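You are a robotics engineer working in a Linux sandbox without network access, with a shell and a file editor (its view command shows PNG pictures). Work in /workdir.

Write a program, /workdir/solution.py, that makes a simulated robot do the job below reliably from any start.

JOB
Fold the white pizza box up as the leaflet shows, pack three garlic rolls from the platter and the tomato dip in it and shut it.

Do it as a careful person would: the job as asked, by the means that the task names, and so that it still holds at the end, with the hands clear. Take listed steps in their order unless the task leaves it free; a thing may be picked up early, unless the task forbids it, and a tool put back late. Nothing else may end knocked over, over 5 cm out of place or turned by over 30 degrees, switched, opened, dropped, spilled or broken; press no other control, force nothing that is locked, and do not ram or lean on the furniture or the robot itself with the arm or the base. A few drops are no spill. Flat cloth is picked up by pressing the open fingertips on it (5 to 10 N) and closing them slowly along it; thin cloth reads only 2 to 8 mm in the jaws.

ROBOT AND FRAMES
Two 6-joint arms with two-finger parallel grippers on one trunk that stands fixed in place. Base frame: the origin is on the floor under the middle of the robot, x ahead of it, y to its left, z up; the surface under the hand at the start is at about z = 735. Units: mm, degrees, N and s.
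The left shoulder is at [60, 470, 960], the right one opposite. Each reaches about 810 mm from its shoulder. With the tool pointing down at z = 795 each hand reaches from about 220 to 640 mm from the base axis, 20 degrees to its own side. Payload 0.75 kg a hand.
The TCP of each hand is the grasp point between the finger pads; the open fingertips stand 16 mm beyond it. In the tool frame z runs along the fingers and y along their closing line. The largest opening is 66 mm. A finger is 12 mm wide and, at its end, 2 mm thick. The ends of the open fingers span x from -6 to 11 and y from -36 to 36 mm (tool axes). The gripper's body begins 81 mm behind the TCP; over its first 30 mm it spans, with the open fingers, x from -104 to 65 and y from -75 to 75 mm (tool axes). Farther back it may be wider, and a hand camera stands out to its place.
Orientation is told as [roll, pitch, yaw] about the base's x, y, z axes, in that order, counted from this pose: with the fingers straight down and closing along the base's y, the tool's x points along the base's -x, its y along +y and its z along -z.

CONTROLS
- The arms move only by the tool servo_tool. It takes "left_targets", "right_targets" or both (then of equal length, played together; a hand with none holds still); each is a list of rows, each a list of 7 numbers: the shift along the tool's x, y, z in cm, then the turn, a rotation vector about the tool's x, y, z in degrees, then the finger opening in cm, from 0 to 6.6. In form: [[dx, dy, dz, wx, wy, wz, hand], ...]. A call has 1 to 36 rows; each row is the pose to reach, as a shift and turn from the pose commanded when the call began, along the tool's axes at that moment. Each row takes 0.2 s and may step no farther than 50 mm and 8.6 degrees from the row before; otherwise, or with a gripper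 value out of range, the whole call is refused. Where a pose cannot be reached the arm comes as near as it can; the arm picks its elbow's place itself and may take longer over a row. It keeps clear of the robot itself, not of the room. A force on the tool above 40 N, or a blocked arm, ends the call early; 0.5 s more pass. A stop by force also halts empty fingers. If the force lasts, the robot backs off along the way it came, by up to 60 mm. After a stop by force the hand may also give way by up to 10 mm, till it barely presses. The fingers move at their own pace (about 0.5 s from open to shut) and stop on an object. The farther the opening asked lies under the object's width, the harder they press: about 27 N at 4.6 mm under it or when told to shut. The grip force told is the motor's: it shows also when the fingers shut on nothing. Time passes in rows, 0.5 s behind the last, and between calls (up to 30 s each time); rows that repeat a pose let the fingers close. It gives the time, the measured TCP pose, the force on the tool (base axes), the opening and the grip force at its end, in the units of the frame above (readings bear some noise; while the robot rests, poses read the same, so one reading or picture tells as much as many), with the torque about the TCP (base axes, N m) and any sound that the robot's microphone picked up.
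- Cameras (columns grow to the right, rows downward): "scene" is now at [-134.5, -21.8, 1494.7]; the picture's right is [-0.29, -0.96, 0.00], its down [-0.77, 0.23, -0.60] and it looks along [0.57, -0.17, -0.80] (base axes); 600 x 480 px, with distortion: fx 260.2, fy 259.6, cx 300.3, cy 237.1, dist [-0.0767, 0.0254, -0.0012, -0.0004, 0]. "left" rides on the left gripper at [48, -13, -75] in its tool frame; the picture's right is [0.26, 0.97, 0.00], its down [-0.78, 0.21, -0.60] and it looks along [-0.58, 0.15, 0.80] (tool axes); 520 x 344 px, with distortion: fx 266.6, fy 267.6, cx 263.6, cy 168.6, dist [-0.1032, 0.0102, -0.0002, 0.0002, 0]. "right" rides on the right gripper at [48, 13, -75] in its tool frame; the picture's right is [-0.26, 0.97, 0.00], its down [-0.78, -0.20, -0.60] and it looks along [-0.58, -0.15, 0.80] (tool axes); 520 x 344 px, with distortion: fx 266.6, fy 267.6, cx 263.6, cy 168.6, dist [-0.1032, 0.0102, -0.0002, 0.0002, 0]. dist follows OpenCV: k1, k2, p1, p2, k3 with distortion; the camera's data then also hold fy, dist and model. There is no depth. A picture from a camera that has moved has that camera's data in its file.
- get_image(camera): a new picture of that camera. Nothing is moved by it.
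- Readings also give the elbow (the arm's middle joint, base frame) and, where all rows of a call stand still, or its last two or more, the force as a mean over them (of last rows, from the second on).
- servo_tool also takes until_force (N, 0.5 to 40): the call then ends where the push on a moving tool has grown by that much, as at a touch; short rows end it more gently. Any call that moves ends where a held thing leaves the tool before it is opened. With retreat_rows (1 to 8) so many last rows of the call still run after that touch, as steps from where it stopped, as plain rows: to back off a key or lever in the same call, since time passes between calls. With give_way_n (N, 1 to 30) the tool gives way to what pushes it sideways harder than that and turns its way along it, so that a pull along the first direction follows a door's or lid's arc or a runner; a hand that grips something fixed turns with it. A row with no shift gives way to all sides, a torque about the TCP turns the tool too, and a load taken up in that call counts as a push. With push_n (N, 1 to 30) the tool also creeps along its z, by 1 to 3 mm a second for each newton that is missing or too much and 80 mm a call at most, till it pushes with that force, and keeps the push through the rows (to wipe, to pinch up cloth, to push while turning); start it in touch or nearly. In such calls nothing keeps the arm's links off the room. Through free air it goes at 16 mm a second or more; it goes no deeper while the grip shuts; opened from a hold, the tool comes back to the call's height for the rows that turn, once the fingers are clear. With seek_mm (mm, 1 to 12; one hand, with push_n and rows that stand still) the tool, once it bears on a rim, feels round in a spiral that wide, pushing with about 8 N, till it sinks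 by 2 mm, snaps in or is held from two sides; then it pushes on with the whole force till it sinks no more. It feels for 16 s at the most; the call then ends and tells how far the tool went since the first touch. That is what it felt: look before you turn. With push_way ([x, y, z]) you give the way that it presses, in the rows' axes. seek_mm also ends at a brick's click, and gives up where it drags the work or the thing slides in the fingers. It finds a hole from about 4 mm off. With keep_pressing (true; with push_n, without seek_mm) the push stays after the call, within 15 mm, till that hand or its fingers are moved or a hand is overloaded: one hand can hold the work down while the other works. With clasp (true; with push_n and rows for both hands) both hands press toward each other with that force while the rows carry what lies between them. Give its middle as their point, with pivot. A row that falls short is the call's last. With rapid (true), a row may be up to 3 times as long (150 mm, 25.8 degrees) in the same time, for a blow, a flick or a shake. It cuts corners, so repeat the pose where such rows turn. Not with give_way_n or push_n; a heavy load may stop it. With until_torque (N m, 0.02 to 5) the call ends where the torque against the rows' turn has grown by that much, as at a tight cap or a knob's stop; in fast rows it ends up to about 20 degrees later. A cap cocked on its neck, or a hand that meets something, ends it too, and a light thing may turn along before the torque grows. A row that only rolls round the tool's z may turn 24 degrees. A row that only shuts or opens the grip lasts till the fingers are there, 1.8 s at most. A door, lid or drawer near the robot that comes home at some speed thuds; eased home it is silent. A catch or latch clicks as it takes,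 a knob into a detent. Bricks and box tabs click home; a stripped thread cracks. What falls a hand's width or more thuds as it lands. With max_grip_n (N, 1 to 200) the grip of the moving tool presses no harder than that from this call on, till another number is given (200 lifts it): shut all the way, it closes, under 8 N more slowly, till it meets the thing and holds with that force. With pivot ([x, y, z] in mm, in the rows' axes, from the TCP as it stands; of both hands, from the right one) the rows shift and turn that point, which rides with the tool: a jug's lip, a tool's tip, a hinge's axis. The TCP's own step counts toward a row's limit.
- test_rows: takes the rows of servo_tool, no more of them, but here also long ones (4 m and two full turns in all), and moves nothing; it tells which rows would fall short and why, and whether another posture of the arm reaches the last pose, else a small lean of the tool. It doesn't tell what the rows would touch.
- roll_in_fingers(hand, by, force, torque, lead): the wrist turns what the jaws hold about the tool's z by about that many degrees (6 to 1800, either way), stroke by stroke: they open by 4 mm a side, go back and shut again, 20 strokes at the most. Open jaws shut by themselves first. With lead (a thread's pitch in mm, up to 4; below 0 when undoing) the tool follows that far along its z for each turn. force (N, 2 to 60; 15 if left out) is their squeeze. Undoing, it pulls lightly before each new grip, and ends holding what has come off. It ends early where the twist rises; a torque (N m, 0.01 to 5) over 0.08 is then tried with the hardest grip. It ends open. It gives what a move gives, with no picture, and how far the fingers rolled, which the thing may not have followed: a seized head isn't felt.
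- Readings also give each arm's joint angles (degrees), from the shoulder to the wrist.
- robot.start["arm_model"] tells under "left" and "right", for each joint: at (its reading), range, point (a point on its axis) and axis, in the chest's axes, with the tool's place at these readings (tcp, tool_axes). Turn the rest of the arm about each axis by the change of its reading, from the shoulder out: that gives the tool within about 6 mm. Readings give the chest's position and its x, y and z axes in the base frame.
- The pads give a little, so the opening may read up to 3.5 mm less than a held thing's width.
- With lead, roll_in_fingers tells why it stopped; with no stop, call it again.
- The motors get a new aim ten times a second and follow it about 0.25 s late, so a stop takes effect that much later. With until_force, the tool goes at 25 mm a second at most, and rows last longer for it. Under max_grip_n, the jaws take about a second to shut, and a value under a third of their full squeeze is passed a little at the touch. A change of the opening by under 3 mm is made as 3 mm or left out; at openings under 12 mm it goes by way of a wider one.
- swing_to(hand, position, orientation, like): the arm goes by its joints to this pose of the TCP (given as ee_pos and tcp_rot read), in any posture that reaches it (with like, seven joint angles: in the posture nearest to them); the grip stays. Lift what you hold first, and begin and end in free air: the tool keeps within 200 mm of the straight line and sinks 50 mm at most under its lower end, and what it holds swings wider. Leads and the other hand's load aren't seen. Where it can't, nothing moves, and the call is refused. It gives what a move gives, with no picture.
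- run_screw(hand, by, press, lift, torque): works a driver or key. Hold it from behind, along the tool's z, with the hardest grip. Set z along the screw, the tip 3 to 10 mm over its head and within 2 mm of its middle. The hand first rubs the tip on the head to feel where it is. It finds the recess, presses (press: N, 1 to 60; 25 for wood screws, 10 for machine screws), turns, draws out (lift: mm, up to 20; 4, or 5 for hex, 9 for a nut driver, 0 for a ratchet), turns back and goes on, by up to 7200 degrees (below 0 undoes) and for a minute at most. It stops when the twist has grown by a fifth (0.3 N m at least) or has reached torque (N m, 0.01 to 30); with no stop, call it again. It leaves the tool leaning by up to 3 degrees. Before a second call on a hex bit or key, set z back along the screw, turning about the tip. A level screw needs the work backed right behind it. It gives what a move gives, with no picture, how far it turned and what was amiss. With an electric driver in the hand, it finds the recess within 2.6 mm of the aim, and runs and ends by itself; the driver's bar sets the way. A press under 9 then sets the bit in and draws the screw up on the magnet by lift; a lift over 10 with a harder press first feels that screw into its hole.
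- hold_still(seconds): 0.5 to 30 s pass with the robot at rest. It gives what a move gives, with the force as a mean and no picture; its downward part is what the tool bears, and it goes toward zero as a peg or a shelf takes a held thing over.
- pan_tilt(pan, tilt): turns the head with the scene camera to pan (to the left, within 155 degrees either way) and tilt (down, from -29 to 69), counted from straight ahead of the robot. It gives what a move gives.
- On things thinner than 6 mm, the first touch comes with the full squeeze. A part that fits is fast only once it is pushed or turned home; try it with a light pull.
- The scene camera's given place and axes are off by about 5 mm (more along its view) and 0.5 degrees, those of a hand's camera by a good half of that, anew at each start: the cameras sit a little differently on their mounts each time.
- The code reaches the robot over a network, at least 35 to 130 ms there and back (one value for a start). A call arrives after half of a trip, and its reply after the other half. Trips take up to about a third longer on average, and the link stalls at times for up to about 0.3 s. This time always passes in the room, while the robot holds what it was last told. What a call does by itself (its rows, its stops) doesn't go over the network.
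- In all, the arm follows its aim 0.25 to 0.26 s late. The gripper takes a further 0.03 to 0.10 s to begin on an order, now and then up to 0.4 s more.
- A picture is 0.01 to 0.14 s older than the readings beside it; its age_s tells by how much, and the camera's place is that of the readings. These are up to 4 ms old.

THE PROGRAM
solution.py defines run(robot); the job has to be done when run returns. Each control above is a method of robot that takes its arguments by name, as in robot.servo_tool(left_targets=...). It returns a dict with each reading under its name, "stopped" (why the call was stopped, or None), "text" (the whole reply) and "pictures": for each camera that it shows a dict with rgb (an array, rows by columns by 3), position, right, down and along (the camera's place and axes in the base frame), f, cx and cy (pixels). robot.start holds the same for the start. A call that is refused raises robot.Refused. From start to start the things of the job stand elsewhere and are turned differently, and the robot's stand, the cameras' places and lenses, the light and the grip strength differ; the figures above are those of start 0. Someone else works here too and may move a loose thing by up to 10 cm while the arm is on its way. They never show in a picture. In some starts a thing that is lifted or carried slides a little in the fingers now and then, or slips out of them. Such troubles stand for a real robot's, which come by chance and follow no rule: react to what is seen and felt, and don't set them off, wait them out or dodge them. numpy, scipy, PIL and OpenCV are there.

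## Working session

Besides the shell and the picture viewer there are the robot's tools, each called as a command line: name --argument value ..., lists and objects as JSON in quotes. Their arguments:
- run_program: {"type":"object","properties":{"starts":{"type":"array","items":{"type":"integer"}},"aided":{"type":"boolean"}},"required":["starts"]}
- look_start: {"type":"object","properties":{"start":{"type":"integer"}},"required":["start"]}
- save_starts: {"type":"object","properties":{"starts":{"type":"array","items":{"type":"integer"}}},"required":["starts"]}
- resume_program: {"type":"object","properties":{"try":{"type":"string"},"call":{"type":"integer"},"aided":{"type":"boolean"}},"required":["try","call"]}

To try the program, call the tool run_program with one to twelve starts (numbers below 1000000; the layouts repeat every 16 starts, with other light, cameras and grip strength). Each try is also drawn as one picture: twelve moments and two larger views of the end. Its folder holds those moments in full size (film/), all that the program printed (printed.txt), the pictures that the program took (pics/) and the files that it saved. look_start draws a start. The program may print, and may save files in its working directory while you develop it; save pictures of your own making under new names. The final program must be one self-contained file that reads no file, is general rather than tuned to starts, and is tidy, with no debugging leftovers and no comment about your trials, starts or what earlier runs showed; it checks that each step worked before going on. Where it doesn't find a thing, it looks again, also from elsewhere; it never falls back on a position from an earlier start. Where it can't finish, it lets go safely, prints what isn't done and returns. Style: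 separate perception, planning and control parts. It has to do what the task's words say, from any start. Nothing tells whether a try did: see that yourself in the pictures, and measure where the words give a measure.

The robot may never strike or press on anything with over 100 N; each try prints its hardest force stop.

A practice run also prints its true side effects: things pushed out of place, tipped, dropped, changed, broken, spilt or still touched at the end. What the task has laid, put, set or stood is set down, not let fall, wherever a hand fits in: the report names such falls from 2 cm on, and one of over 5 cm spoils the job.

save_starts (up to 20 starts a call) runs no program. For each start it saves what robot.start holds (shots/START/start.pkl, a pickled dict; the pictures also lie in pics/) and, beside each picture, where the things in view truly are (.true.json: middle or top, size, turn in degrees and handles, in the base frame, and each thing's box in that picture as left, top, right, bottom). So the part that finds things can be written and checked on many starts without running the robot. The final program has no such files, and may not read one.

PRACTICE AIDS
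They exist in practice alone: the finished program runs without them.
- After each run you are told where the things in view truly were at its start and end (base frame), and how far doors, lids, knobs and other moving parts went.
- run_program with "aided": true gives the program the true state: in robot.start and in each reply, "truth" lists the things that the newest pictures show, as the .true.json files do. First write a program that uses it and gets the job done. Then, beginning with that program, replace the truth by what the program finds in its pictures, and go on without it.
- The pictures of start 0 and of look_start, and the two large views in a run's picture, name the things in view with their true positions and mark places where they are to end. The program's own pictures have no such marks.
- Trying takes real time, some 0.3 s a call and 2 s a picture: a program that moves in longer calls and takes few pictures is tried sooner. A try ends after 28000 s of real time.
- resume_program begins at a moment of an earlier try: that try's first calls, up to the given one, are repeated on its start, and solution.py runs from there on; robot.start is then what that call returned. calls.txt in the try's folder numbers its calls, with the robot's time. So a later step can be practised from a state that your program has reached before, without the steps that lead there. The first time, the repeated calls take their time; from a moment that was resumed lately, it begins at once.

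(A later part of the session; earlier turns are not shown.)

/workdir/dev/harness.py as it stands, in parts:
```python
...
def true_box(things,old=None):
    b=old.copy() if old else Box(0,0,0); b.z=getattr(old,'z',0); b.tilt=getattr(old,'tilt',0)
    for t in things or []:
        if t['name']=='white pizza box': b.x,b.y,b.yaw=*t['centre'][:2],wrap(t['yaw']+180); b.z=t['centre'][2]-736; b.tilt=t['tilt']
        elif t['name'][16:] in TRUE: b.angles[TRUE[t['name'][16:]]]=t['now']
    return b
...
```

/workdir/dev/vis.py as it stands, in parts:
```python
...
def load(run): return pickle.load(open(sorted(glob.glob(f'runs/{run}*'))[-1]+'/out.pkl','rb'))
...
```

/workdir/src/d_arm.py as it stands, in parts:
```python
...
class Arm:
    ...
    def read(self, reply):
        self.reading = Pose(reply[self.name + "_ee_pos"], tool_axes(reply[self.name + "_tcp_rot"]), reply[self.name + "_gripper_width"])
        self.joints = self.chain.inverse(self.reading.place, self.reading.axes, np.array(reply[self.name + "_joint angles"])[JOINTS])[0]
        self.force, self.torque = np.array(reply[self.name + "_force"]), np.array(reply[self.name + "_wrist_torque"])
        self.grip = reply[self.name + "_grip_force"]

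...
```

```bash
cd /workdir && cat dev/harness.py dev/x2.py dev/x3.py dev/x4.py dev/x5.py dev/resume.py dev/dry2.py dev/lg.sh dev/vis.py dev/mont.py; ls runs | tail -20
```

```text
# ---------------- development harness (not part of the final program) ----------------
import pickle, sys, time
LOG=[]
def say(*a): LOG.append(' '.join(map(str,a)))
np.set_printoptions(precision=1, suppress=True, linewidth=220)
TRUE={'right side':'near side','left side':'far side','right front ear':'near front ear','left front ear':'far front ear','right back ear':'near back ear','left back ear':'far back ear','front wall':'front','wall top':'top','inner wall':'inner','back wall':'back','lid':'lid','right lid wing':'near wing','left lid wing':'far wing','lid flap':'flap'}
ABBR={'near side':'Sn','far side':'Sf','near front ear':'Efn','far front ear':'Eff','near back ear':'Ebn','far back ear':'Ebf','front':'F','top':'T','inner':'I','back':'B','lid':'L','near wing':'Wn','far wing':'Wf','flap':'P','floor':'_'}
def true_box(things,old=None):
    b=old.copy() if old else Box(0,0,0); b.z=getattr(old,'z',0); b.tilt=getattr(old,'tilt',0)
    for t in things or []:
        if t['name']=='white pizza box': b.x,b.y,b.yaw=*t['centre'][:2],wrap(t['yaw']+180); b.z=t['centre'][2]-736; b.tilt=t['tilt']
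        elif t['name'][16:] in TRUE: b.angles[TRUE[t['name'][16:]]]=t['now']
    return b
def fmt(b,only=None):
    return '(%.0f,%.0f,%.0f%s) '%(b.x,b.y,b.yaw,' z%d t%d'%(b.z,b.tilt) if getattr(b,'z',0)>1 or getattr(b,'tilt',0)>1 else '')+' '.join('%s=%.0f'%(ABBR[k],v) for k,v in b.angles.items() if abs(v)>1.5 and (only is None or k in only))
class Logged:
    def __init__(s,robot):
        s._r=robot; s.start=robot.start; s.Refused=robot.Refused; s.log=[]; s.snap=None; s.snaps={}; s.n=RESUME['n'] if 'RESUME' in globals() else 0; s.truth=true_box(robot.start.get('truth')); s.time=robot.start.get('time',0)
        s.log.append(('start',{},robot.start,None))
    def __getattr__(s,name):
        f=getattr(s._r,name)
        def call(**k):
            if s.snap: s.snaps[s.n]=s.snap()
            r=f(**k); s.n+=name!='test_rows'; s.truth=true_box(r.get('truth'),s.truth); s.time=r.get('time',s.time)
            fr=sys._getframe(1); st=[]
            while fr and len(st)<7:
                st.append('%s:%d'%(fr.f_code.co_name,fr.f_lineno)); fr=fr.f_back
            st=[x for x in st if x.split(':')[0] not in('play','move','<lambda>')][:4]
            s.log.append((name,k,r,st))
            if r.get('stopped') and 'as was asked' not in r['stopped']: say('   STOP',s.n,st[:2],r['stopped'][11:80])
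            for l in r.get('text','').split('\n'):
                if 'out of reach' in l: say('   SHORT',s.n,st[:3],l[:5],l[55:140])
            if r.get('sound'): say('   SOUND',s.n,r['sound'])
            return r
        return call
    def save(s): pickle.dump(s.log,open('out.pkl','wb'))
class Dev(Folder):
    """prints estimate against truth; with aid=True wrong angles are put right from the truth"""
    aid=True; only=None
    def __init__(s,robot):
        s.R=Logged(robot); st=dict(robot.start); s.dry=st.get('dry'); s.fits=[]
        if 'RESUME' in globals(): st['arm_model']=RESUME['model']
        Folder.__init__(s,s.R,st); s.start=st; take=s.tracker.take; T=s.tracker
        s.R.snap=lambda: dict(state=T.state.tolist(),doubt=T.doubt.tolist(),angles={k:float(v) for k,v in T.angles.items()},
            arms={h:[[x.tolist() for x in (q.place,q.axes,np.array(q.opening),q.force)] for q in (a.aim,a.goal)]+[a.lag.tolist(),a.trim.tolist()] for h,a in s.motion.arms.items()})
        if 'RESUME' in globals():
            T.state,T.doubt,T.angles=np.array(RESUME['state']),np.array(RESUME['doubt']),dict(RESUME['angles'])
            for h,a in s.motion.arms.items():
                q=T.state[T.PART[h]]; a.calibrate(q[:6],q[6:9])
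                if 'arms' in RESUME: q=RESUME['arms'][h]; a.aim,a.goal,a.lag,a.trim=Pose(*q[0]),Pose(*q[1]),np.array(q[2]),np.array(q[3])
        def logged_take(view,fit):
            before=s.tracker.box; e0=view.error.copy(); ok=take(view,fit) if not s.dry else True
            s.fits.append((s.R.n,view.place,view.axes,view.pivot,e0,fit.error,(before.x,before.y,before.yaw,before.angles),(fit.box.x,fit.box.y,fit.box.yaw,fit.box.angles),fit.count,fit.share,ok)); s.new=True
            return ok
        s.tracker.take=logged_take; s.new=False
        if s.dry: s.tracker.look=lambda *a,**k: True
    def note(s,tag,crease=None,inset=0,arm=None):
        arm=arm or s.left; t=s.R.truth; b=s.box; line='%3d %3.0fs %s'%(s.R.n,s.R.time,tag)
        if s.new:
            s.new=False; f=s.fits[-1]; line+=' fit %d %.2f%s est %s'%(f[8],f[9],'' if f[10] else ' REJECTED',fmt(b,s.only))
            for k,v in t.angles.items():
                if abs(v-b.angles[k])>4 and s.aid and not s.dry: s.tracker.angles[k]=v; line+=' FIX '+ABBR[k]
        else:
            A=t.axes.T; p=t.local(arm.pose.tip(crease.inner if crease else 0))
            line+=' tip %s F %s T %s g %.0f/%.0f'%(p.round().astype(int),(A@arm.force).round().astype(int),(A@arm.torque).round(1),arm.reading.opening,arm.grip)
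        say(line,'|',fmt(t,s.only))
    def save(s):
        open('log.txt','w').write('\n'.join(LOG)+'\n'); print(LOG[-1] if LOG else '')
        s.R.snaps[s.R.n]=s.R.snap(); s.R.save(); pickle.dump(dict(snaps=s.R.snaps,first=RESUME['n'] if 'RESUME' in globals() else 0,fits=s.fits,state=s.tracker.state,doubt=s.tracker.doubt),open('fits.pkl','wb'))
def guarded(f):
    def run(robot):
        D=Dev(robot)
        try: f(D)
        except Exception:
            import traceback; traceback.print_exc(file=sys.stdout if not D.dry else sys.stderr)
        finally: D.save()
    return run
@guarded
def run(D):
    D.survey(D.start); D.place(*BENCH)
    D.fold_flat('near side',-90,66); D.fold_flat('far side',-90,66); D.note('MARK')
    D.fold_flat('far side',-90,90); D.fold_flat('near side',-90,90);  D.fold_flat('inner',0,32)
    D.note('MARK'); D.fold_ears(); D.note('MARK'); D.fold_front()
@guarded
def run(D):
    D.fold_ears(); D.note('MARK'); D.fold_front()
@guarded
def run(D):
    D.only=['front','top','inner','far side','near side','far front ear','near front ear']; front_try(D)
def hem_point(box,F,T,I,s,x=0):
    b=box.but({'front':F,'top':T,'inner':I}); return panel_point(b,'inner',x,141+s,-1),b.frames()['inner'][0]
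def front_try(D,s0=8):
    arm=D.left
    D.inspect(arm, watching(D.box.world((0, 110, 0)), D.box.yaw - 20, 130, -20), reach=12); box=D.box
    D.press_down(D.right, Pose.at_tip(box.world((0, -47, CARD + 1)), turn(-box.axes[:, 1] * 5) @ leaning(box, -36), 0), 26)
    D.tracker.expect(None, 3, 1); D.tracker.look("left"); box=D.box; i0=box.angles['inner']
    ey,ez=141+52*cos_sin(i0)[0],52*cos_sin(i0)[1]
    entry=[Pose.at_tip(box.world((0,y,z)),leaning(box,42),0) for y,z in ((ey+22,8),(ey-4,8),(ey-9,16))]
    D.move(arm,[entry[0].but(UP*90),entry[0].but(UP*12)]); D.settle(arm,entry[0],2.0,2)
    def go(p,tag):
        D.move(arm,[p],step=6,swing=4,max_grip_n=200); D.note(tag+' want %s'%box.local(p.tip()).round()[1:])
    for p in entry[1:]: go(p,'entry')
    for F,dI,s in ((3,12,38),(12,18,38),(24,21,35),(37,22,30),(52,22,24),(67,20,18),(80,17,12),(90,15,s0)):
        p,R=hem_point(box,F,7,i0+dI,s); go(Pose.at_tip(p+box.axes[:,1]*1.5,leaning(box,38),0,0,R[:,2]*4),'raise')
    for T,dI,s,N,lean in ((12,24,s0,14,36),(22,28,s0,22,34),(35,28,s0+1,22,30),(50,26,s0+3,18,25),(65,26,s0+6,16,20),(80,26,s0+10,14,14),(86,22,26,10,6),(86,22,33,8,0)):
        p,R=hem_point(box,90,T,i0+dI,s); go(Pose.at_tip(p,leaning(box,lean),0,0,R[:,2]*N+R[:,1]*N*.3),'top')
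    B=p
    for lean,g in ((-8,0),(-8,20),(-6,40),(-3,56)): D.move(arm,[Pose.at_tip(B,leaning(box,lean),g,-1,-UP*7)],swing=4)
    D.note('opened')
    D.move(arm,[Pose.at_tip(B,leaning(box,12),56,-1,-UP*7)],swing=4); D.note('A down')
    for hem,a in ((112,36),(124,31),(136,28),(148,25),(160,22),(170,20),(180,19)):
        b=box.but({'front':90,'top':86,'inner':hem-86}); i,o=panel_point(b,'inner',0,141+35,-1),panel_point(b,'front',0,81.3+a,-1)
        ac=box.local(i)-box.local(o); lean=np.degrees(np.arctan2(ac[2],-ac[1])) if hem<150 else 0
        p=Pose.at_tip((i+o)/2,leaning(box,lean),np.linalg.norm(ac),0,-UP*6-box.axes[:,1]*3); go(p,'close')
    D.move(arm,[p.but(opening=0)],hold=4); D.note('shut')
    D.move(arm,[p.but(opening=30,force=(0,0,0))],hold=2); D.note('open')
    D.rise(arm,100,WIDE); D.rise(D.right,110); D.note('done')
    D.tracker.expect(box.but({"front": 90, "top": 90, "inner": 90, **{n: 90 for n in PANELS if "side" in n or "front ear" in n}}), 4, 2)
    D.inspect(arm, watching(box.world((0, 40, 0)), box.yaw, 150, -25), reach=12)
import sys,glob,pickle,json,numpy as np
run,n=sys.argv[1].split(':'); n=int(n); d=glob.glob('runs/'+run+'*')[0]; N=int(d.split('start')[1].split('_')[0])
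F=pickle.load(open(d+'/fits.pkl','rb'))
if 'snaps' in F: R=F['snaps'][n]
else:
    f=[f for f in F['fits'] if f[0]<=n and f[10]][-1]; st=F['state'].copy(); st[:3]=f[7][:3]
    R=dict(state=st.tolist(),doubt=F['doubt'].tolist(),angles={k:float(v) for k,v in f[7][3].items()})
R['n']=n; R['model']=json.loads(json.dumps(pickle.load(open(f'shots/{N%16}/start.pkl','rb'))['arm_model'],default=lambda a:a.tolist()))
print('RESUME=',repr(R))
import sys,json,runpy,pickle,os,io,contextlib,glob,traceback; sys.path.insert(0,'dev')
from dry import *
class Fake2(Fake):
    def servo_tool(s,left_targets=None,right_targets=None,**k):
        for rows in (left_targets,right_targets):
            if rows:
                assert len(rows)<=36; a=np.array([[0]*7]+rows)
                assert np.linalg.norm(np.diff(a[:,:3],axis=0),axis=1).max()<=5.0,'step'
        return Fake.servo_tool(s,left_targets,right_targets,**k)
    def get_image(s,camera):
        r=Fake.get_image(s,camera); r['dry']=True; return r
if __name__=='__main__':
    a=sys.argv[1]
    if ':' in a:
        d=glob.glob('runs/'+a.split(':')[0]+'*')[0]; log=pickle.load(open(d+'/out.pkl','rb')); n=a.split(':')[1]; first=pickle.load(open(d+'/fits.pkl','rb')).get('first',0); log=log[:int(n)-first+1]
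        st=dict([e[2] for e in log if 'left_ee_pos' in e[2]][-1]); st['truth']=log[-1][2]['truth']; N=int(d.split('start')[1].split('_')[0])%16
        st['arm_model']=pickle.load(open(f'shots/{N}/start.pkl','rb'))['arm_model']; f=Fake2(N,st)
    else: f=Fake2(int(a)%16)
    f.start['dry']=True
    g=runpy.run_path('solution.py'); os.chdir('tmp')
    with contextlib.redirect_stdout(io.StringIO()): g['run'](f)
    print('dry ok',f.n,'calls')
# sh dev/lg.sh RUN [sed-range] : compact log
grep -v "held thing" runs/$1*/log.txt | sed -e 's/ T \[[^]]*\]//' -e 's/  */ /g' -e 's/\[ /[/g' | sed -n "${2:-1,\$}p" | cut -c1-${3:-170}
import sys,pickle,json,glob,time
for f in sorted(glob.glob("src/*.py"))+["dev/harness.py"]: exec(compile(open(f).read(),f,"exec"))
from PIL import Image
def load(run): return pickle.load(open(sorted(glob.glob(f'runs/{run}*'))[-1]+'/out.pkl','rb'))
def draw(view,box,s=1.5,txt='',crop=None,flip=False):
    im=(255*(view.rgb/255)**.75).astype(np.uint8); im=cv2.resize(im,None,fx=s,fy=s,interpolation=cv2.INTER_CUBIC)
    if box is not None:
        S=Sight(box,view); uv=(view.project(S.points)+.5)*s-.5
        for m,c in((S.outline,(255,0,0)),(S.dark,(0,200,0)),(S.rim,(0,80,255))):
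            for u,v in uv[m]:
                if abs(u)<5000 and abs(v)<5000: cv2.circle(im,(int(u*16),int(v*16)),14,c,-1,cv2.LINE_AA,4)
    if crop: im=np.ascontiguousarray(im[int(crop[1]*s):int(crop[3]*s),int(crop[0]*s):int(crop[2]*s)])
    if flip: im=np.ascontiguousarray(im[::-1,::-1])
    cv2.putText(im,txt,(3,14),0,.5,(255,255,0)); return im
def sheet(ims,n,name='tmp/a.jpg'):
    H=max(i.shape[0] for i in ims); W=max(i.shape[1] for i in ims); ims=[np.pad(i,((0,H-i.shape[0]),(0,W-i.shape[1]),(0,0))) for i in ims]
    while len(ims)%n: ims.append(ims[0]*0)
    Image.fromarray(np.vstack([np.hstack(ims[i:i+n]) for i in range(0,len(ims),n)])).save(name,quality=88)
import sys,glob,numpy as np
from PIL import Image
# mont.py run cam [crop x0,y0,x1,y1] [scale] [cols] [slice]
d=sorted(glob.glob('runs/'+sys.argv[1]+'*'))[-1]; cam=sys.argv[2]
crop=eval(sys.argv[3]) if len(sys.argv)>3 else None; s=float(sys.argv[4]) if len(sys.argv)>4 else 1; n=int(sys.argv[5]) if len(sys.argv)>5 else 3
f=sorted(glob.glob(d+'/film/*.png')) if cam=='film' else sorted(glob.glob(d+f'/pics/*_{cam}.png'))
if len(sys.argv)>6: f=eval('f['+sys.argv[6]+']') if ':' in sys.argv[6] else [f[i] for i in eval(sys.argv[6]+',')]
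ims=[]
for x in f:
    im=Image.open(x).convert('RGB')
    if 'left' in x or 'right' in x: im=im.rotate(180)
    if crop: im=im.crop(crop)
    im=im.resize((int(im.width*s),int(im.height*s)),Image.LANCZOS); a=np.array(im); a=(255*(a/255)**0.75).astype(np.uint8)
    import cv2; cv2.putText(a,x.split('/')[-1][:-4],(3,12),0,.45,(255,255,0)); ims.append(a)
while len(ims)%n: ims.append(ims[0]*0)
Image.fromarray(np.vstack([np.hstack(ims[i:i+n]) for i in range(0,len(ims),n)])).save('tmp/a.jpg',quality=88)
014_start3
015_start3
016_start3
017_start3
018_start10
019_start4
020_start4
021_start12
021_start4
022_start12
022_start4
023_start2
024_start2
024_start5
025_start5
026_start5
027_start13
027_start4
028_start4
029_start4
```

View /workdir/start0/pics/000_scene.png

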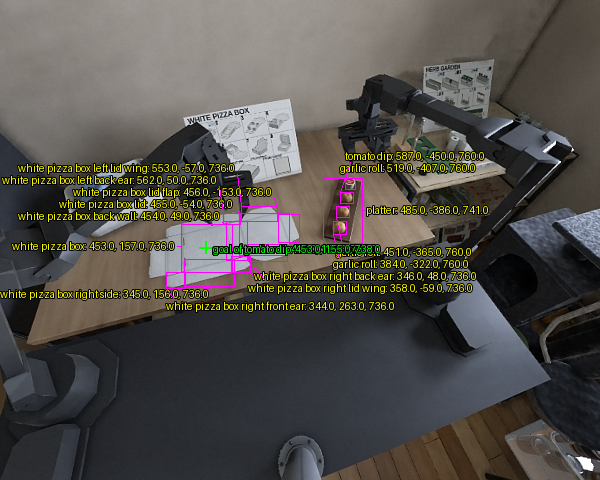

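```bash
cd /workdir && sh dev/lg.sh 028; echo; sh dev/lg.sh 029; python3 - <<'E'
import json
d=json.load(open('shots/4/pics/'+sorted(__import__('os').listdir('shots/4/pics'))[-1])) if False else None
import glob
f=glob.glob('shots/4/**/*scene*.true.json',recursive=True)[0]
for t in json.load(open(f)): print(t)
E
```

```text
224 434s inspect fit 126 0.76 est (378,176,4) I=29 Sf=83 Eff=79 Ebf=83 Sn=79 Efn=82 Ebn=82 | (382,172,3) I=29 Sf=83 Eff=82 Ebf=83 Sn=80 Efn=84 Ebn=80
227 440s hold tip [-4 -45 3] F [9 14 23] g 0/25 | (382,172,3) I=29 Sf=83 Eff=82 Ebf=83 Sn=80 Efn=84 Ebn=80
228 440s held fit 108 0.68 est (377,174,4) I=29 Sf=83 Eff=79 Ebf=83 Sn=79 Efn=82 Ebn=82 | (382,172,3) I=29 Sf=83 Eff=82 Ebf=83 Sn=80 Efn=84 Ebn=80
231 446s front tip [-10 187 11] F [3 0 -3] g 0/24 | (382,171,3) I=29 Sf=83 Eff=82 Ebf=83 Sn=80 Efn=84 Ebn=80
232 447s front tip [-9 181 18] F [1 4 -2] g 0/24 | (382,171,3) T=2 I=36 Sf=83 Eff=82 Ebf=83 Sn=80 Efn=84 Ebn=80
233 448s front tip [-8 168 31] F [2 3 -1] g 0/24 | (382,171,3) T=6 I=52 Sf=83 Eff=82 Ebf=83 Sn=80 Efn=84 Ebn=80
234 449s front tip [-9 157 46] F [3 2 -2] g 0/24 | (382,171,3) F=9 T=8 I=54 Sf=83 Eff=82 Ebf=83 Sn=80 Efn=84 Ebn=80
235 451s front tip [-12 152 55] F [0 2 -1] g 14/0 | (382,171,3) F=18 T=10 I=56 Sf=83 Eff=82 Ebf=83 Sn=80 Efn=84 Ebn=80
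236 452s front tip [-8 143 62] F [-1 2 -2] g 32/0 | (382,171,3) F=31 T=10 I=59 Sf=83 Eff=82 Ebf=83 Sn=80 Efn=84 Ebn=80
237 453s front tip [-7 131 65] F [-1 1 -1] g 48/0 | (382,171,3) F=41 T=11 I=63 Sf=83 Eff=82 Ebf=83 Sn=80 Efn=84 Ebn=80
238 455s front tip [-6 116 62] F [-1 2 4] g 56/0 | (382,171,3) F=50 T=12 I=70 Sf=83 Eff=82 Ebf=83 Sn=80 Efn=84 Ebn=80
239 457s front tip [-6 100 59] F [-2 2 3] g 53/0 | (382,170,3) F=59 T=12 I=78 Sf=82 Eff=83 Ebf=83 Sn=80 Efn=84 Ebn=80
240 458s front tip [-5 78 57] F [-2 4 5] g 44/2 | (382,170,3) F=76 T=9 I=81 Sf=81 Eff=87 Ebf=83 Sn=80 Efn=86 Ebn=80
241 459s front tip [-4 69 55] F [-1 1 0] g 44/0 | (381,170,3) F=86 T=10 I=80 Sf=81 Eff=89 Ebf=83 Sn=80 Efn=89 Ebn=80
242 460s front tip [-3 66 50] F [-1 1 3] g 41/0 | (381,170,3) F=91 T=10 I=88 Sf=81 Eff=91 Ebf=83 Sn=80 Efn=91 Ebn=80
243 461s front tip [-3 66 47] F [-7 5 12] g 38/1 | (381,170,3) F=91 T=9 I=97 Sf=81 Eff=92 Ebf=83 Sn=80 Efn=91 Ebn=80
244 463s front tip [-2 67 43] F [-8 6 16] g 36/4 | (381,170,3) F=91 T=12 I=102 Sf=81 Eff=91 Ebf=83 Sn=81 Efn=91 Ebn=80
245 464s front tip [-2 68 41] F [-12 10 24] g 32/28 | (382,170,3) F=90 T=12 I=109 Sf=82 Eff=90 Ebf=83 Sn=82 Efn=90 Ebn=80
246 466s front tip [-2 70 39] F [-13 8 28] g 28/30 | (382,170,3) F=90 T=17 I=113 Sf=83 Eff=91 Ebf=83 Sn=83 Efn=91 Ebn=80
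247 467s front tip [-1 72 37] F [-10 2 27] g 24/30 | (382,170,3) F=90 T=21 I=118 Sf=84 Eff=90 Ebf=83 Sn=84 Efn=90 Ebn=80
248 470s shut tip [-1 75 35] F [-7 3 23] g 18/24 | (382,170,3) F=90 T=32 I=120 Sf=86 Eff=90 Ebf=83 Sn=86 Efn=90 Ebn=80
249 471s open tip [0 78 27] F [-1 -3 3] g 31/2 | (382,170,3) F=90 T=29 I=124 Sf=87 Eff=90 Ebf=83 Sn=87 Efn=90 Ebn=80
251 475s done tip [2 85 127] F [-1 0 -3] g 66/0 | (382,170,3) F=51 T=13 I=71 Sf=86 Eff=84 Ebf=83 Sn=83 Efn=84 Ebn=80
253 476s inspect fit 36 0.33 REJECTED est (377,174,4) F=90 T=90 I=90 Sf=90 Eff=90 Ebf=83 Sn=90 Efn=90 Ebn=82 FIX F FIX T FIX I FIX Eff FIX Sn FIX Efn | (382,170,3) F=51 T

224 434s inspect fit 117 0.71 est (378,176,4) I=29 Sf=83 Eff=79 Sn=79 Efn=82 | (382,172,3) I=29 Sf=83 Eff=82 Sn=80 Efn=84
227 440s hold tip [-4 -45 3] F [10 13 23] g 0/25 | (382,172,3) I=29 Sf=83 Eff=82 Sn=80 Efn=84
231 447s entry want [182. 8.] fit 120 0.75 est (377,174,4) I=29 Sf=83 Eff=79 Sn=79 Efn=82 | (382,171,3) I=29 Sf=83 Eff=82 Sn=80 Efn=84
232 448s entry want [177. 16.] tip [-12 180 16] F [1 1 -4] g 0/24 | (382,171,3) T=2 I=34 Sf=83 Eff=82 Sn=80 Efn=84
233 449s raise want [167. 34.] tip [-11 168 36] F [0 2 -2] g 0/24 | (382,171,3) F=7 T=5 I=45 Sf=83 Eff=82 Sn=80 Efn=84
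234 450s raise want [158. 49.] tip [-13 159 49] F [1 1 -4] g 0/24 | (382,171,3) F=13 T=7 I=48 Sf=83 Eff=82 Sn=80 Efn=84
235 452s raise want [144. 61.] tip [-7 145 64] F [-2 3 -1] g 0/24 | (381,171,3) F=20 T=9 I=55 Sf=83 Eff=82 Sn=80 Efn=84
236 453s raise want [129. 68.] tip [-5 132 70] F [0 2 -2] g 0/24 | (381,171,3) F=26 T=11 I=61 Sf=83 Eff=82 Sn=80 Efn=84
237 454s raise want [112. 72.] tip [-5 115 75] F [0 2 -1] g 0/24 | (381,171,3) F=30 T=12 I=73 Sf=83 Eff=82 Sn=80 Efn=84
238 456s raise want [97. 73.] tip [-5 103 73] F [-2 3 2] g 0/24 | (381,170,3) F=35 T=12 I=83 Sf=83 Eff=82 Sn=80 Efn=84
239 457s raise want [85. 70.] tip [-5 92 70] F [-2 3 2] g 0/24 | (381,170,3) F=40 T=12 I=90 Sf=83 Eff=82 Sn=80 Efn=84
240 458s raise want [77. 67.] tip [-4 84 68] F [-2 3 3] g 0/24 | (381,170,3) F=46 T=12 I=95 Sf=83 Eff=82 Sn=80 Efn=84
241 459s top want [73. 66.] tip [-7 76 65] F [0 3 4] g 0/25 | (381,170,3) F=47 T=12 I=101 Sf=83 Eff=82 Sn=80 Efn=86
242 460s top want [71. 64.] tip [-7 71 63] F [0 1 12] g 0/24 | (381,170,3) F=51 T=12 I=102 Sf=83 Eff=86 Sn=80 Efn=92
243 460s top want [68. 61.] tip [-7 71 59] F [1 1 8] g 0/24 | (381,170,3) F=50 T=12 I=108 Sf=88 Eff=89 Sn=86 Efn=96
244 461s top want [65. 57.] tip [-7 72 56] F [-6 3 19] g 0/24 | (381,170,3) F=48 T=12 I=110 Sf=90 Eff=89 Sn=89 Efn=96
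 STOP 245 ['go:1236', 'front_try:1241'] row 2 (left hand): the force on the tool passed its limit at 42 N (th
246 464s top want [62. 52.] tip [-6 71 57] F [1 1 2] g 0/25 | (381,170,3) F=48 T=10 I=111 Sf=90 Eff=90 Sn=88 Efn=98
247 465s top want [61. 44.] tip [-10 79 34] F [-2 0 0] g 0/24 | (381,170,3) F=22 I=63 Sf=86 Eff=82 Sn=83 Efn=84
248 466s top want [56. 37.] tip [-7 72 30] F [-1 2 0] g 0/24 | (381,170,3) F=22 I=63 Sf=86 Eff=82 Sn=83 Efn=84
249 468s top want [51. 32.] tip [-5 65 26] F [-2 2 1] g 0/24 | (381,170,3) F=22 I=63 Sf=86 Eff=82 Sn=83 Efn=84
253 473s opened tip [-6 87 31] F [2 -1 -1] g 56/0 | (381,170,3) F=22 I=63 Sf=86 Eff=82 Sn=83 Efn=84
254 474s A down tip [-7 85 24] F [2 -2 -2] g 56/0 | (381,170,3) F=20 I=59 Sf=86 Eff=82 Sn=83 Efn=84
255 476s close want [62. 40.] tip [-4 64 42] F [-1 1 0] g 42/0 | (381,170,3) F=20 I=59 Sf=86 Eff=82 Sn=83 Efn=84
256 477s close want [64. 34.] tip [-5 65 35] F [-2 2 1] g 39/0 | (381,170,3) F=20 I=59 Sf=86 Eff=82 Sn=83 Efn=84
257 478s close want [66. 30.] tip [-4 67 30] F [-1 2 0] g 34/0 | (381,170,3) F=20 I=59 Sf=86 Eff=82 Sn=83 Efn=84
258 479s close want [69. 26.] tip [-4 69 28] F [-3 2 1] g 29/0 | (381,170,3) F=20 I=59 Sf=86 Eff=82 Sn=83 Efn=84
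259 481s close want [72. 23.] tip [-5 74 22] F [2 -2 -2] g 22/0 | (381,170,3) F=20 I=59 Sf=86 Eff=82 Sn=83 Efn=84
260 481s close want [75. 21.] tip [-6 76 20] F [1 -1 -1] g 16/0 | (381,170,3) F=20 I=59 Sf=86 Eff=82 Sn=83 Efn=84
261 482s close want [78. 20.] tip [-6 78 19] F [2 -1 -1] g 9/0 | (381,170,3) F=20 I=59 Sf=86 Eff=82 Sn=83 Efn=84
262 484s shut tip [-7 80 19] F [1 -1 -2] g 0/25 | (381,170,3) F=20 I=59 Sf=86 Eff=82 Sn=83 Efn=84
263 485s open tip [-4 82 20] F [1 -2 -2] g 30/0 | (381,170,3) F=20 I=59 Sf=86 Eff=82 Sn=83 Efn=84
265 489s done tip [-2 80 124] F [1 0 -2] g 66/0 | (382,171,3) F=20 I=59 Sf=86 Eff=82 Sn=83 Efn=84
267 491s inspect fit 39 0.27 REJECTED est (377,174,4) F=90 T=90 I=90 Sf=90 Eff=90 Sn=90 Efn=90 FIX F FIX T FIX I FIX Eff FIX Sn FIX Efn | (382,171,3) F=20 I=59 Sf=86 Eff=
time_s
things
```

```bash
cd /workdir && python3 - <<'E'
import json,glob
f=glob.glob('shots/4/**/*scene*.true.json',recursive=True)[0]
for t in json.load(open(f))['things']: print({k:v for k,v in t.items() if k not in('box',)})
E
sh dev/lg.sh 027_start4 | grep -n -i "inner\|I=" | head -30
```

```text
{'name': 'white pizza box', 'centre': [407.0, 173.0, 736.0], 'size': [163.0, 163.0, 3.0], 'yaw': -178.0, 'tilt': 0, 'foot_top_z': [735.0, 738.0]}
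{'name': 'garlic roll', 'centre': [378.0, -264.0, 760.0], 'size': [48.0, 47.0, 27.0], 'yaw': -163.0, 'tilt': 0, 'foot_top_z': [747.0, 774.0]}
{'name': 'white pizza box inside', 'top': [407.0, 172.0, 738.0], 'size': [136.0, 126.0], 'yaw': -178.0}
{'name': 'garlic roll', 'centre': [452.0, -295.0, 760.0], 'size': [48.0, 47.0, 27.0], 'yaw': -123.0, 'tilt': 0, 'foot_top_z': [747.0, 774.0]}
{'name': 'garlic roll', 'centre': [305.0, -233.0, 760.0], 'size': [48.0, 47.0, 27.0], 'yaw': 157.0, 'tilt': 0, 'foot_top_z': [747.0, 774.0]}
{'name': 'tomato dip', 'centre': [525.0, -326.0, 760.0], 'size': [45.0, 45.0, 26.0], 'yaw': -113.0, 'tilt': 0, 'foot_top_z': [747.0, 773.0]}
{'name': 'white pizza box right back ear', 'centre': [303.0, 62.0, 736.0], 'handles': [[309.0, 39.0, 736.0]], 'moves': 'turns', 'axis': [-1.0, -0.04, 0.0], 'pivot': [301.0, 91.0, 736.0], 'now': 0.0, 'shut_open': [90.0, 0.0]}
{'name': 'white pizza box back wall', 'centre': [411.0, 65.0, 736.0], 'moves': 'turns', 'axis': [-1.0, -0.04, 0.0], 'pivot': [410.0, 92.0, 736.0], 'now': -0.0, 'shut_open': [90.0, 0.0]}
{'name': 'white pizza box right lid wing', 'centre': [318.0, -45.0, 736.0], 'handles': [[302.0, -58.0, 736.0]], 'moves': 'turns', 'axis': [-0.04, 1.0, 0.0], 'pivot': [339.0, -41.0, 736.0], 'now': 0.0, 'shut_open': [90.0, 0.0]}
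{'name': 'white pizza box lid', 'centre': [415.0, -38.0, 736.0], 'moves': 'turns', 'axis': [-1.0, -0.04, 0.0], 'pivot': [412.0, 39.0, 736.0], 'now': 0.0, 'shut_open': [90.0, 0.0]}
{'name': 'white pizza box right side', 'centre': [299.0, 169.0, 736.0], 'moves': 'turns', 'axis': [-0.04, 1.0, 0.0], 'pivot': [326.0, 170.0, 736.0], 'now': -0.0, 'shut_open': [90.0, 0.0]}
{'name': 'platter', 'centre': [415.0, -280.0, 741.0], 'size': [100.0, 330.0, 12.0], 'yaw': -113.0, 'tilt': 0, 'foot_top_z': [735.0, 747.0]}
{'name': 'white pizza box left back ear', 'centre': [519.0, 70.0, 736.0], 'handles': [[510.0, 47.0, 736.0]], 'moves': 'turns', 'axis': [-1.0, -0.04, 0.0], 'pivot': [519.0, 100.0, 736.0], 'now': 0.0, 'shut_open': [90.0, 0.0]}
{'name': 'white pizza box left lid wing', 'centre': [513.0, -37.0, 736.0], 'handles': [[530.0, -49.0, 736.0]], 'moves': 'turns', 'axis': [0.04, -1.0, 0.0], 'pivot': [492.0, -35.0, 736.0], 'now': 0.0, 'shut_open': [90.0, 0.0]}
{'name': 'white pizza box lid flap', 'centre': [419.0, -136.0, 736.0], 'handles': [[420.0, -151.0, 736.0]], 'moves': 'turns', 'axis': [-1.0, -0.04, 0.0], 'pivot': [419.0, -114.0, 736.0], 'now': 0.0, 'shut_open': [90.0, 0.0]}
{'name': 'white pizza box left side', 'centre': [515.0, 178.0, 736.0], 'moves': 'turns', 'axis': [0.04, -1.0, 0.0], 'pivot': [488.0, 177.0, 736.0], 'now': -0.0, 'shut_open': [90.0, 0.0]}
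90:162 289s hover inner fit 44 0.72 est (377,184,6) Sf=86 Eff=-12 Ebf=-12 Sn=85 Efn=-5 Ebn=-5 | (385,183,5) Sf=84 Eff=-12 Ebf=-12 Sn=83 Efn=-7 Ebn=-7
93:168 301s lean 12 p27 tip [-8 141 2] F [-3 7 28] g 53/15 | (386,184,5) T=3 I=13 Sf=84 Eff=-12 Ebf=-12 Sn=82 Efn=-7 Ebn=-7
94:169 303s lean 20 p26 tip [-8 141 2] F [-2 7 28] g 53/14 | (386,184,5) T=5 I=19 Sf=84 Eff=-12 Ebf=-12 Sn=82 Efn=-7 Ebn=-7
95:170 304s lean 28 p25 tip [-8 141 3] F [-3 8 29] g 52/12 | (386,184,5) T=5 I=28 Sf=84 Eff=-12 Ebf=-12 Sn=82 Efn=-7 Ebn=-7
96:173 309s set fit 40 0.68 est (378,183,5) I=6 Sf=86 Eff=-12 Ebf=-12 Sn=85 Efn=-5 Ebn=-5 | (385,181,5) I=8 Sf=84 Eff=-12 Ebf=-12 Sn=82 Efn=-7 Ebn=-7
97:176 314s down tip [-6 139 2] F [2 0 22] g 66/0 | (385,181,5) I=8 Sf=84 Eff=-12 Ebf=-12 Sn=82 Efn=-7 Ebn=-7
98:177 316s squeeze tip [-7 141 2] F [-2 4 24] g 53/12 | (386,182,5) I=8 Sf=84 Eff=-12 Ebf=-12 Sn=82 Efn=-7 Ebn=-7
99:178 319s lean 18 p26 tip [-6 141 2] F [-3 4 26] g 52/12 | (386,182,5) T=3 I=27 Sf=84 Eff=-12 Ebf=-12 Sn=82 Efn=-7 Ebn=-7
100:179 321s lean 36 p26 tip [-5 141 3] F [-4 4 27] g 51/11 | (386,182,5) T=4 I=46 Sf=84 Eff=-12 Ebf=-12 Sn=82 Efn=-7 Ebn=-7
101:180 323s lean 54 p25 tip [-5 144 4] F [-5 6 28] g 47/12 | (386,182,5) I=65 Sf=84 Eff=-12 Ebf=-12 Sn=82 Efn=-7 Ebn=-7
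102:183 328s set fit 45 0.79 est (380,181,6) I=29 Sf=86 Eff=-12 Ebf=-12 Sn=85 Efn=-5 Ebn=-5 | (386,179,4) I=29 Sf=84 Eff=-12 Ebf=-12 Sn=82 Efn=-7 Ebn=-7
103:184 331s MARK tip [-8 176 114] F [0 -1 -2] g 66/0 | (386,179,4) I=29 Sf=84 Eff=-12 Ebf=-12 Sn=82 Efn=-7 Ebn=-7
104:187 336s hold tip [0 -266 6] F [4 3 17] g 40/0 | (386,179,4) I=29 Sf=84 Eff=-12 Ebf=-12 Sn=82 Efn=-7 Ebn=-7
105:190 343s fork tip [-98 119 29] F [-1 1 0] g 4/0 | (386,179,4) I=29 Sf=84 Eff=-12 Ebf=-12 Sn=82 Efn=-7 Ebn=-7
106:191 349s ear tip [-80 43 34] F [1 -2 -1] g 5/4 | (386,179,4) I=29 Sf=84 Eff=-12 Ebf=-12 Sn=74 Efn=157 Ebn=-7
107:196 357s inspect fit 95 0.77 est (379,179,5) I=29 Sf=86 Eff=-12 Ebf=-12 Sn=84 Efn=82 Ebn=-5 FIX Sn | (384,177,4) I=29 Sf=84 Eff=-12 Ebf=-12 Sn=78 Efn=84 Ebn=-7
108:199 366s fork tip [86 121 28] F [1 -1 1] g 4/0 | (384,176,4) I=29 Sf=84 Eff=-12 Ebf=-12 Sn=78 Efn=84 Ebn=-7
109:201 375s ear tip [68 47 31] F [-3 3 2] g 5/6 | (384,176,4) I=29 Sf=75 Eff=156 Ebf=-12 Sn=78 Efn=84 Ebn=-7
110:206 384s inspect fit 59 0.45 est (378,178,5) I=29 Sf=86 Eff=79 Ebf=-12 Sn=78 Efn=82 Ebn=-5 FIX Sf | (384,176,4) I=29 Sf=75 Eff=82 Ebf=-12 Sn=78 Efn=84 Ebn=-7
111:209 394s fork tip [86 -108 24] F [3 -2 -2] g 4/0 | (384,176,4) I=29 Sf=81 Eff=82 Ebf=-8 Sn=78 Efn=84 Ebn=-7
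112:211 404s ear tip [66 -37 31] F [-3 1 1] g 4/33 | (384,176,4) I=29 Sf=78 Eff=82 Ebf=156 Sn=78 Efn=84 Ebn=-7
113:214 409s inspect fit 129 0.85 est (378,179,5) I=29 Sf=83 Eff=79 Ebf=83 Sn=78 Efn=82 Ebn=-5 | (384,176,4) I=29 Sf=83 Eff=82 Ebf=83 Sn=78 Efn=84 Ebn=-7
114:217 418s fork tip [-93 -117 30] F [-2 1 1] g 4/0 | (384,176,4) I=29 Sf=83 Eff=82 Ebf=83 Sn=78 Efn=84 Ebn=-3
115:218 424s ear tip [-78 -40 33] F [2 -3 0] g 5/2 | (384,176,4) I=29 Sf=83 Eff=82 Ebf=83 Sn=78 Efn=84 Ebn=157
116:221 429s inspect fit 88 0.83 est (379,178,5) I=29 Sf=83 Eff=79 Ebf=83 Sn=79 Efn=82 Ebn=82 | (384,176,4) I=29 Sf=83 Eff=82 Ebf=83 Sn=80 Efn=84 Ebn=80
117:222 432s MARK tip [-103 -38 142] F [2 -3 -1] g 66/0 | (382,172,3) I=29 Sf=83 Eff=82 Ebf=83 Sn=80 Efn=84 Ebn=80
118:224 434s inspect fit 104 0.64 est (378,176,4) I=29 Sf=83 Eff=79 Ebf=83 Sn=79 Efn=82 Ebn=82 | (382,172,3) I=29 Sf=83 Eff=82 Ebf=83 Sn=80 Efn=84 Ebn=80
119:228 443s hold tip [-2 -41 3] F [1 1 24] g 0/26 | (382,172,3) I=29 Sf=83 Eff=82 Ebf=83 Sn=80 Efn=84 Ebn=80
120:230 446s front tip [-9 192 24] F [-5 15 8] g 19/0 | (384,171,3) I=38 Sf=82 Eff=82 Ebf=83 Sn=80 Efn=84 Ebn=80
121:231 447s front tip [-12 176 38] F [2 3 0] g 30/0 | (384,170,2) T=9 I=60 Sf=82 Eff=82 Ebf=83 Sn=80 Efn=84 Ebn=80
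```

```bash
cd /workdir && python3 - <<'E'
exec(open('dev/vis.py').read())
for run in ('024_start2','024_start5','025_start5','026_start5','027_start13','027_start4','028_start4','029_start4'):
    try: L=load(run)
    except Exception as e: print(run,e); continue
    b=None; out=[]; last=None
    for i,(n,k,r,st) in enumerate(L):
        b=true_box(r.get('truth'),b); a=tuple(round(b.angles[x],1) for x in('front','top','inner'))
        if a!=last and (abs(a[1])>0.4 or a[2]>3): out.append('%g/%g/%g'%a)
        last=a
    print(run,' '.join(out))
E
```

```text
024_start2 -0.1/1.6/15.4 -0.1/1.8/22.8 -0.1/1.8/29.9 -0.1/0/8.9 -0/0.1/8.9 -0.2/-1.9/8.3 -0.1/3.1/24 -0.1/1.3/44.3 -0.1/1.5/62.2 -0/-0.1/27.8 -8.7/0.2/27.8 0/0.2/27.8 -11.4/0.5/27.8 -0.6/0.9/27.8 -0/0.9/27.8 -0/0.8/27.8 -0.8/0.8/27.8
024_start5 -0.1/0.5/-0 -0.1/1.6/0.9 -0.1/9/9.7 -0.1/12.8/13.7 -0.1/7.8/26.3 -0/0.1/6.6 -0.1/0.6/6.6 -0.1/0.6/6.7 -0.1/8.3/21.6 -0.1/4.2/45.4 -0.1/0.9/68.7 -0/0.5/31.1 -5.5/0.6/31.1 0.6/0.6/31 0.2/0.6/31 1/0.6/31 0.5/0.6/31 0.7/0.6/31
025_start5 -0/0.5/31.1 0.1/0.5/31
026_start5 -0/0.5/31.1 0.2/0.5/31.1 -0/0.5/30.5 -0/7/56.1 9.9/8.2/54.7 21/9.4/55 33.7/9.4/57 46.4/9.5/58.9 56.1/11.4/66.4 68.3/12/72.4 83/11.3/74.4 93.3/10.3/71.7 95.6/17.7/64.7 95.9/15.6/66.9 95.6/15.6/66.8 99.7/16/66.5 99.1/15.5/66.2 98.8/15.3/66.3 99.8/17/64.4 100.4/15.6/64.4 104.5/18.9/57.5 104.9/17.1/57.5 108.7/51.7/24.1 75.9/142.1/18.2 45.5/124.7/51.6 45.6/124.6/51.8
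027_start13 -0.1/4.4/11.2 -0.1/7.3/17 -0.1/7.3/25.4 -0.2/0.5/6.3 -0.1/0.1/6.4 -0.1/4.2/24.2 -0.1/3.8/44.3 -0.1/0.7/66.8 -0.1/0.4/30.3 -0.1/0.4/30.2 -0/0.4/30.2 0.2/0.4/30.2 0.3/0.4/30.2 0.1/0.3/30.1 0.4/0.3/30.1 0/0.3/29.7 0.1/0.3/29.7 -0/-0/38.7 -0/0.7/32.5 1.2/2.5/36.6 1/1.2/30.5 0.2/1.1/30.2
027_start4 -0.1/3.3/12.8 -0.1/5.4/19.2 -0.1/5.4/27.9 -0/0.1/7.7 -0/0/7.7 -0/0.1/7.8 -0.1/3.4/27 -0.1/3.6/45.9 -0.1/0.5/65.4 -0.1/-0.5/30.5 -0/-0/29.4 0.8/-0/29.3 0.7/-0/29.3 0.5/-0/29.3 0.4/-0/29.3 -0/-0/38 -0/8.6/59.8 2.1/2.2/39 6/4.3/41.8 6.6/7.7/53.8 6.1/11.2/71 5.3/11.3/102.8 7.8/10.3/129 0.1/-0.2/64.8 0.1/-0.2/64.7 0/-0.2/64.5
028_start4 0.4/-0/29.3 -0/1.6/36.5 -0/6.4/52.1 9.3/8/53.7 18.3/9.6/55.7 30.7/10.2/58.7 40.8/11.2/63 50.1/12/70.1 58.8/12.1/78 76.1/9.2/80.7 85.6/9.7/80.4 90.6/10.2/88.1 90.7/9.2/97.1 90.6/11.6/102.1 90.1/12.5/109.2 90.5/17.1/112.9 89.7/21.3/117.5 89.8/32.5/120.2 90.2/29.4/124 51.2/13.4/70.8 51/13.4/70.7
029_start4 0.4/-0/29.3 1.3/1.7/33.8 6.8/5.4/45.2 13.3/6.9/47.7 20.2/9.2/55 26.3/11/61.3 30/12.3/73.2 35.1/12.3/83.4 40.3/12.3/90 45.7/12.3/94.6 47/11.8/101.2 50.9/11.8/101.5 49.8/11.7/107.6 47.8/11.6/110.5 48.5/10.5/111.3 48/10.5/111.3 22.3/-0.3/62.8 19.6/-0.3/58.6
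```

```bash
cd /workdir && python3 - <<'E'
exec(open('dev/vis.py').read())
for run in ('024_start2','024_start5','027_start13','027_start4'):
    L=load(run); b=None; last=None; c=0
    for i,(n,k,r,st) in enumerate(L):
        b=true_box(r.get('truth'),b); a=tuple(round(b.angles[x],1) for x in('top','inner'))
        if 'left_gripper_width' in r and a[1]>0.5 and c==0:
            for j in range(i-3,i+9):
                n,k,r,st=L[j]; bb=true_box(r.get('truth'),b)
                if 'left_gripper_width' in r: print(run,j,'T %.1f I %.1f'%(bb.angles['top'],bb.angles['inner']),'g',r['left_gripper_width'],r['left_grip_force'],k.get('max_grip_n'),'F',r['left_force'],'Tq',r['left_wrist_torque'])
            break
E
```

```text
024_start2 127 T -0.1 I -0.1 g 66.0 0.1 None F [1.1, -0.1, 0.8] Tq [0.03, -0.01, 0.0]
024_start2 128 T -0.1 I -0.1 g 66.0 0.0 None F [3.3, 0.3, 31.0] Tq [1.08, 0.5, -0.05]
024_start2 129 T -0.0 I 0.1 g 51.8 8.8 7 F [-1.5, 4.4, 23.1] Tq [-0.56, -0.07, -0.11]
024_start2 130 T -0.0 I 2.4 g 51.5 12.5 15 F [-4.7, 8.5, 28.2] Tq [-0.69, -0.08, -0.18]
024_start2 131 T 1.6 I 15.4 g 51.2 15.4 None F [-6.1, 7.0, 28.2] Tq [-0.67, -0.16, -0.14]
024_start2 132 T 1.8 I 22.8 g 50.8 14.3 None F [-5.3, 8.4, 29.9] Tq [-0.61, -0.04, -0.11]
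024_start2 133 T 1.8 I 29.9 g 50.5 12.8 None F [-5.7, 8.6, 32.3] Tq [-0.59, -0.05, -0.05]
024_start2 134 T 0.0 I 8.9 g 59.4 0.1 None F [-1.4, 0.9, 8.7] Tq [-0.19, 0.09, -0.03]
024_start2 136 T 0.1 I 8.9 g 65.3 0.1 None F [2.0, -1.2, -1.4] Tq [0.02, 0.03, -0.01]
024_start2 137 T 0.1 I 8.9 g 65.3 0.0 None F [1.0, 0.0, 2.0] Tq [0.01, 0.01, -0.05]
024_start2 138 T 0.1 I 8.9 g 65.0 0.1 None F [2.4, -1.9, 25.8] Tq [0.84, 0.22, 0.14]
024_start5 135 T -0.1 I -0.1 g 65.9 0.0 None F [-0.1, -0.4, 0.9] Tq [-0.01, 0.03, 0.01]
024_start5 136 T 0.4 I -0.0 g 65.5 0.0 None F [0.4, 2.7, 30.5] Tq [-0.49, -0.15, -0.01]
024_start5 137 T 0.5 I -0.0 g 58.3 6.0 7 F [-2.2, 4.3, 24.2] Tq [-0.68, -0.33, 0.0]
024_start5 138 T 1.6 I 0.9 g 58.0 15.6 15 F [-4.6, 4.5, 27.8] Tq [-0.8, -0.18, -0.07]
024_start5 139 T 9.0 I 9.7 g 57.2 13.5 None F [-6.7, 4.0, 27.4] Tq [-0.75, -0.1, 0.04]
024_start5 140 T 12.8 I 13.7 g 56.9 12.4 None F [-6.4, 3.4, 25.6] Tq [-0.71, -0.11, 0.12]
024_start5 141 T 7.8 I 26.3 g 53.3 15.3 None F [-8.4, 4.7, 26.4] Tq [-0.53, -0.07, 0.08]
024_start5 142 T 0.1 I 6.6 g 65.9 0.1 None F [-1.5, -0.6, -2.1] Tq [-0.08, -0.03, -0.01]
024_start5 144 T 0.1 I 6.6 g 65.9 0.1 None F [1.2, -1.6, 1.3] Tq [0.03, 0.0, -0.01]
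024_start5 145 T 0.1 I 6.6 g 65.9 0.1 None F [1.5, -0.1, 1.2] Tq [0.01, 0.02, 0.05]
024_start5 146 T 0.6 I 6.6 g 65.5 0.1 None F [-1.5, 2.3, 32.8] Tq [-0.91, -0.27, -0.12]
027_start13 190 T -0.0 I -0.0 g 66.0 0.2 None F [1.1, 0.0, 1.1] Tq [-0.04, 0.01, 0.0]
027_start13 191 T 0.1 I -0.0 g 66.0 0.1 None F [0.1, 0.0, 23.2] Tq [-0.1, 0.08, 0.09]
027_start13 192 T 0.2 I -0.0 g 55.1 5.9 7 F [1.8, 0.0, 19.6] Tq [-0.58, -0.03, 0.09]
027_start13 193 T 0.3 I 2.1 g 54.6 14.2 15 F [2.0, 2.0, 23.3] Tq [-0.66, -0.14, 0.09]
027_start13 194 T 4.4 I 11.2 g 54.2 13.0 None F [-0.3, 1.8, 28.1] Tq [-0.72, -0.09, 0.08]
027_start13 195 T 7.3 I 17.0 g 54.1 12.7 None F [-2.6, 1.9, 30.8] Tq [-0.79, -0.01, 0.15]
027_start13 196 T 7.3 I 25.4 g 53.6 10.8 None F [-3.3, 1.5, 29.5] Tq [-0.63, -0.05, 0.1]
027_start13 197 T 0.5 I 6.3 g 63.4 0.0 None F [-1.7, -1.1, 18.1] Tq [-0.45, 0.11, -0.04]
027_start13 198 T 0.5 I 6.3 g 65.6 0.1 None F [-0.6, -0.5, -2.2] Tq [0.0, -0.01, 0.01]
027_start13 200 T 0.5 I 6.3 g 65.6 0.1 None F [0.3, -0.2, 1.4] Tq [0.02, 0.03, 0.04]
027_start13 201 T 0.5 I 6.3 g 65.6 0.1 None F [1.0, -1.6, 0.8] Tq [0.03, 0.06, 0.01]
027_start4 164 T -0.0 I -0.0 g 66.1 0.0 None F [0.7, -0.1, 1.2] Tq [-0.01, 0.03, 0.01]
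027_start4 165 T -0.0 I -0.0 g 65.5 0.2 None F [2.4, -1.2, 19.5] Tq [0.58, 0.19, -0.01]
027_start4 166 T 0.2 I 0.0 g 61.8 4.9 7 F [-1.9, 6.8, 24.5] Tq [-0.12, -0.01, -0.28]
027_start4 167 T 0.3 I 2.1 g 53.4 15.9 15 F [-1.9, 5.0, 23.4] Tq [-0.63, 0.07, -0.17]
027_start4 168 T 3.3 I 12.8 g 53.1 14.8 None F [-3.3, 6.7, 27.6] Tq [-0.6, -0.09, -0.14]
027_start4 169 T 5.4 I 19.2 g 52.8 14.0 None F [-2.9, 6.4, 27.6] Tq [-0.53, 0.06, -0.1]
027_start4 170 T 5.4 I 27.9 g 52.2 11.9 None F [-3.8, 7.4, 29.4] Tq [-0.44, 0.05, -0.21]
027_start4 171 T 0.1 I 7.7 g 63.8 0.2 None F [-2.4, 4.1, 15.5] Tq [-0.2, 0.06, -0.02]
027_start4 172 T 0.0 I 7.7 g 65.8 0.0 None F [1.2, -0.4, -1.9] Tq [-0.01, -0.03, -0.02]
027_start4 174 T 0.0 I 7.7 g 65.8 0.0 None F [1.6, -0.6, 1.2] Tq [0.0, 0.02, 0.03]
027_start4 175 T 0.0 I 7.7 g 65.8 0.0 None F [-0.7, -0.1, 1.3] Tq [0.01, 0.07, -0.01]
```

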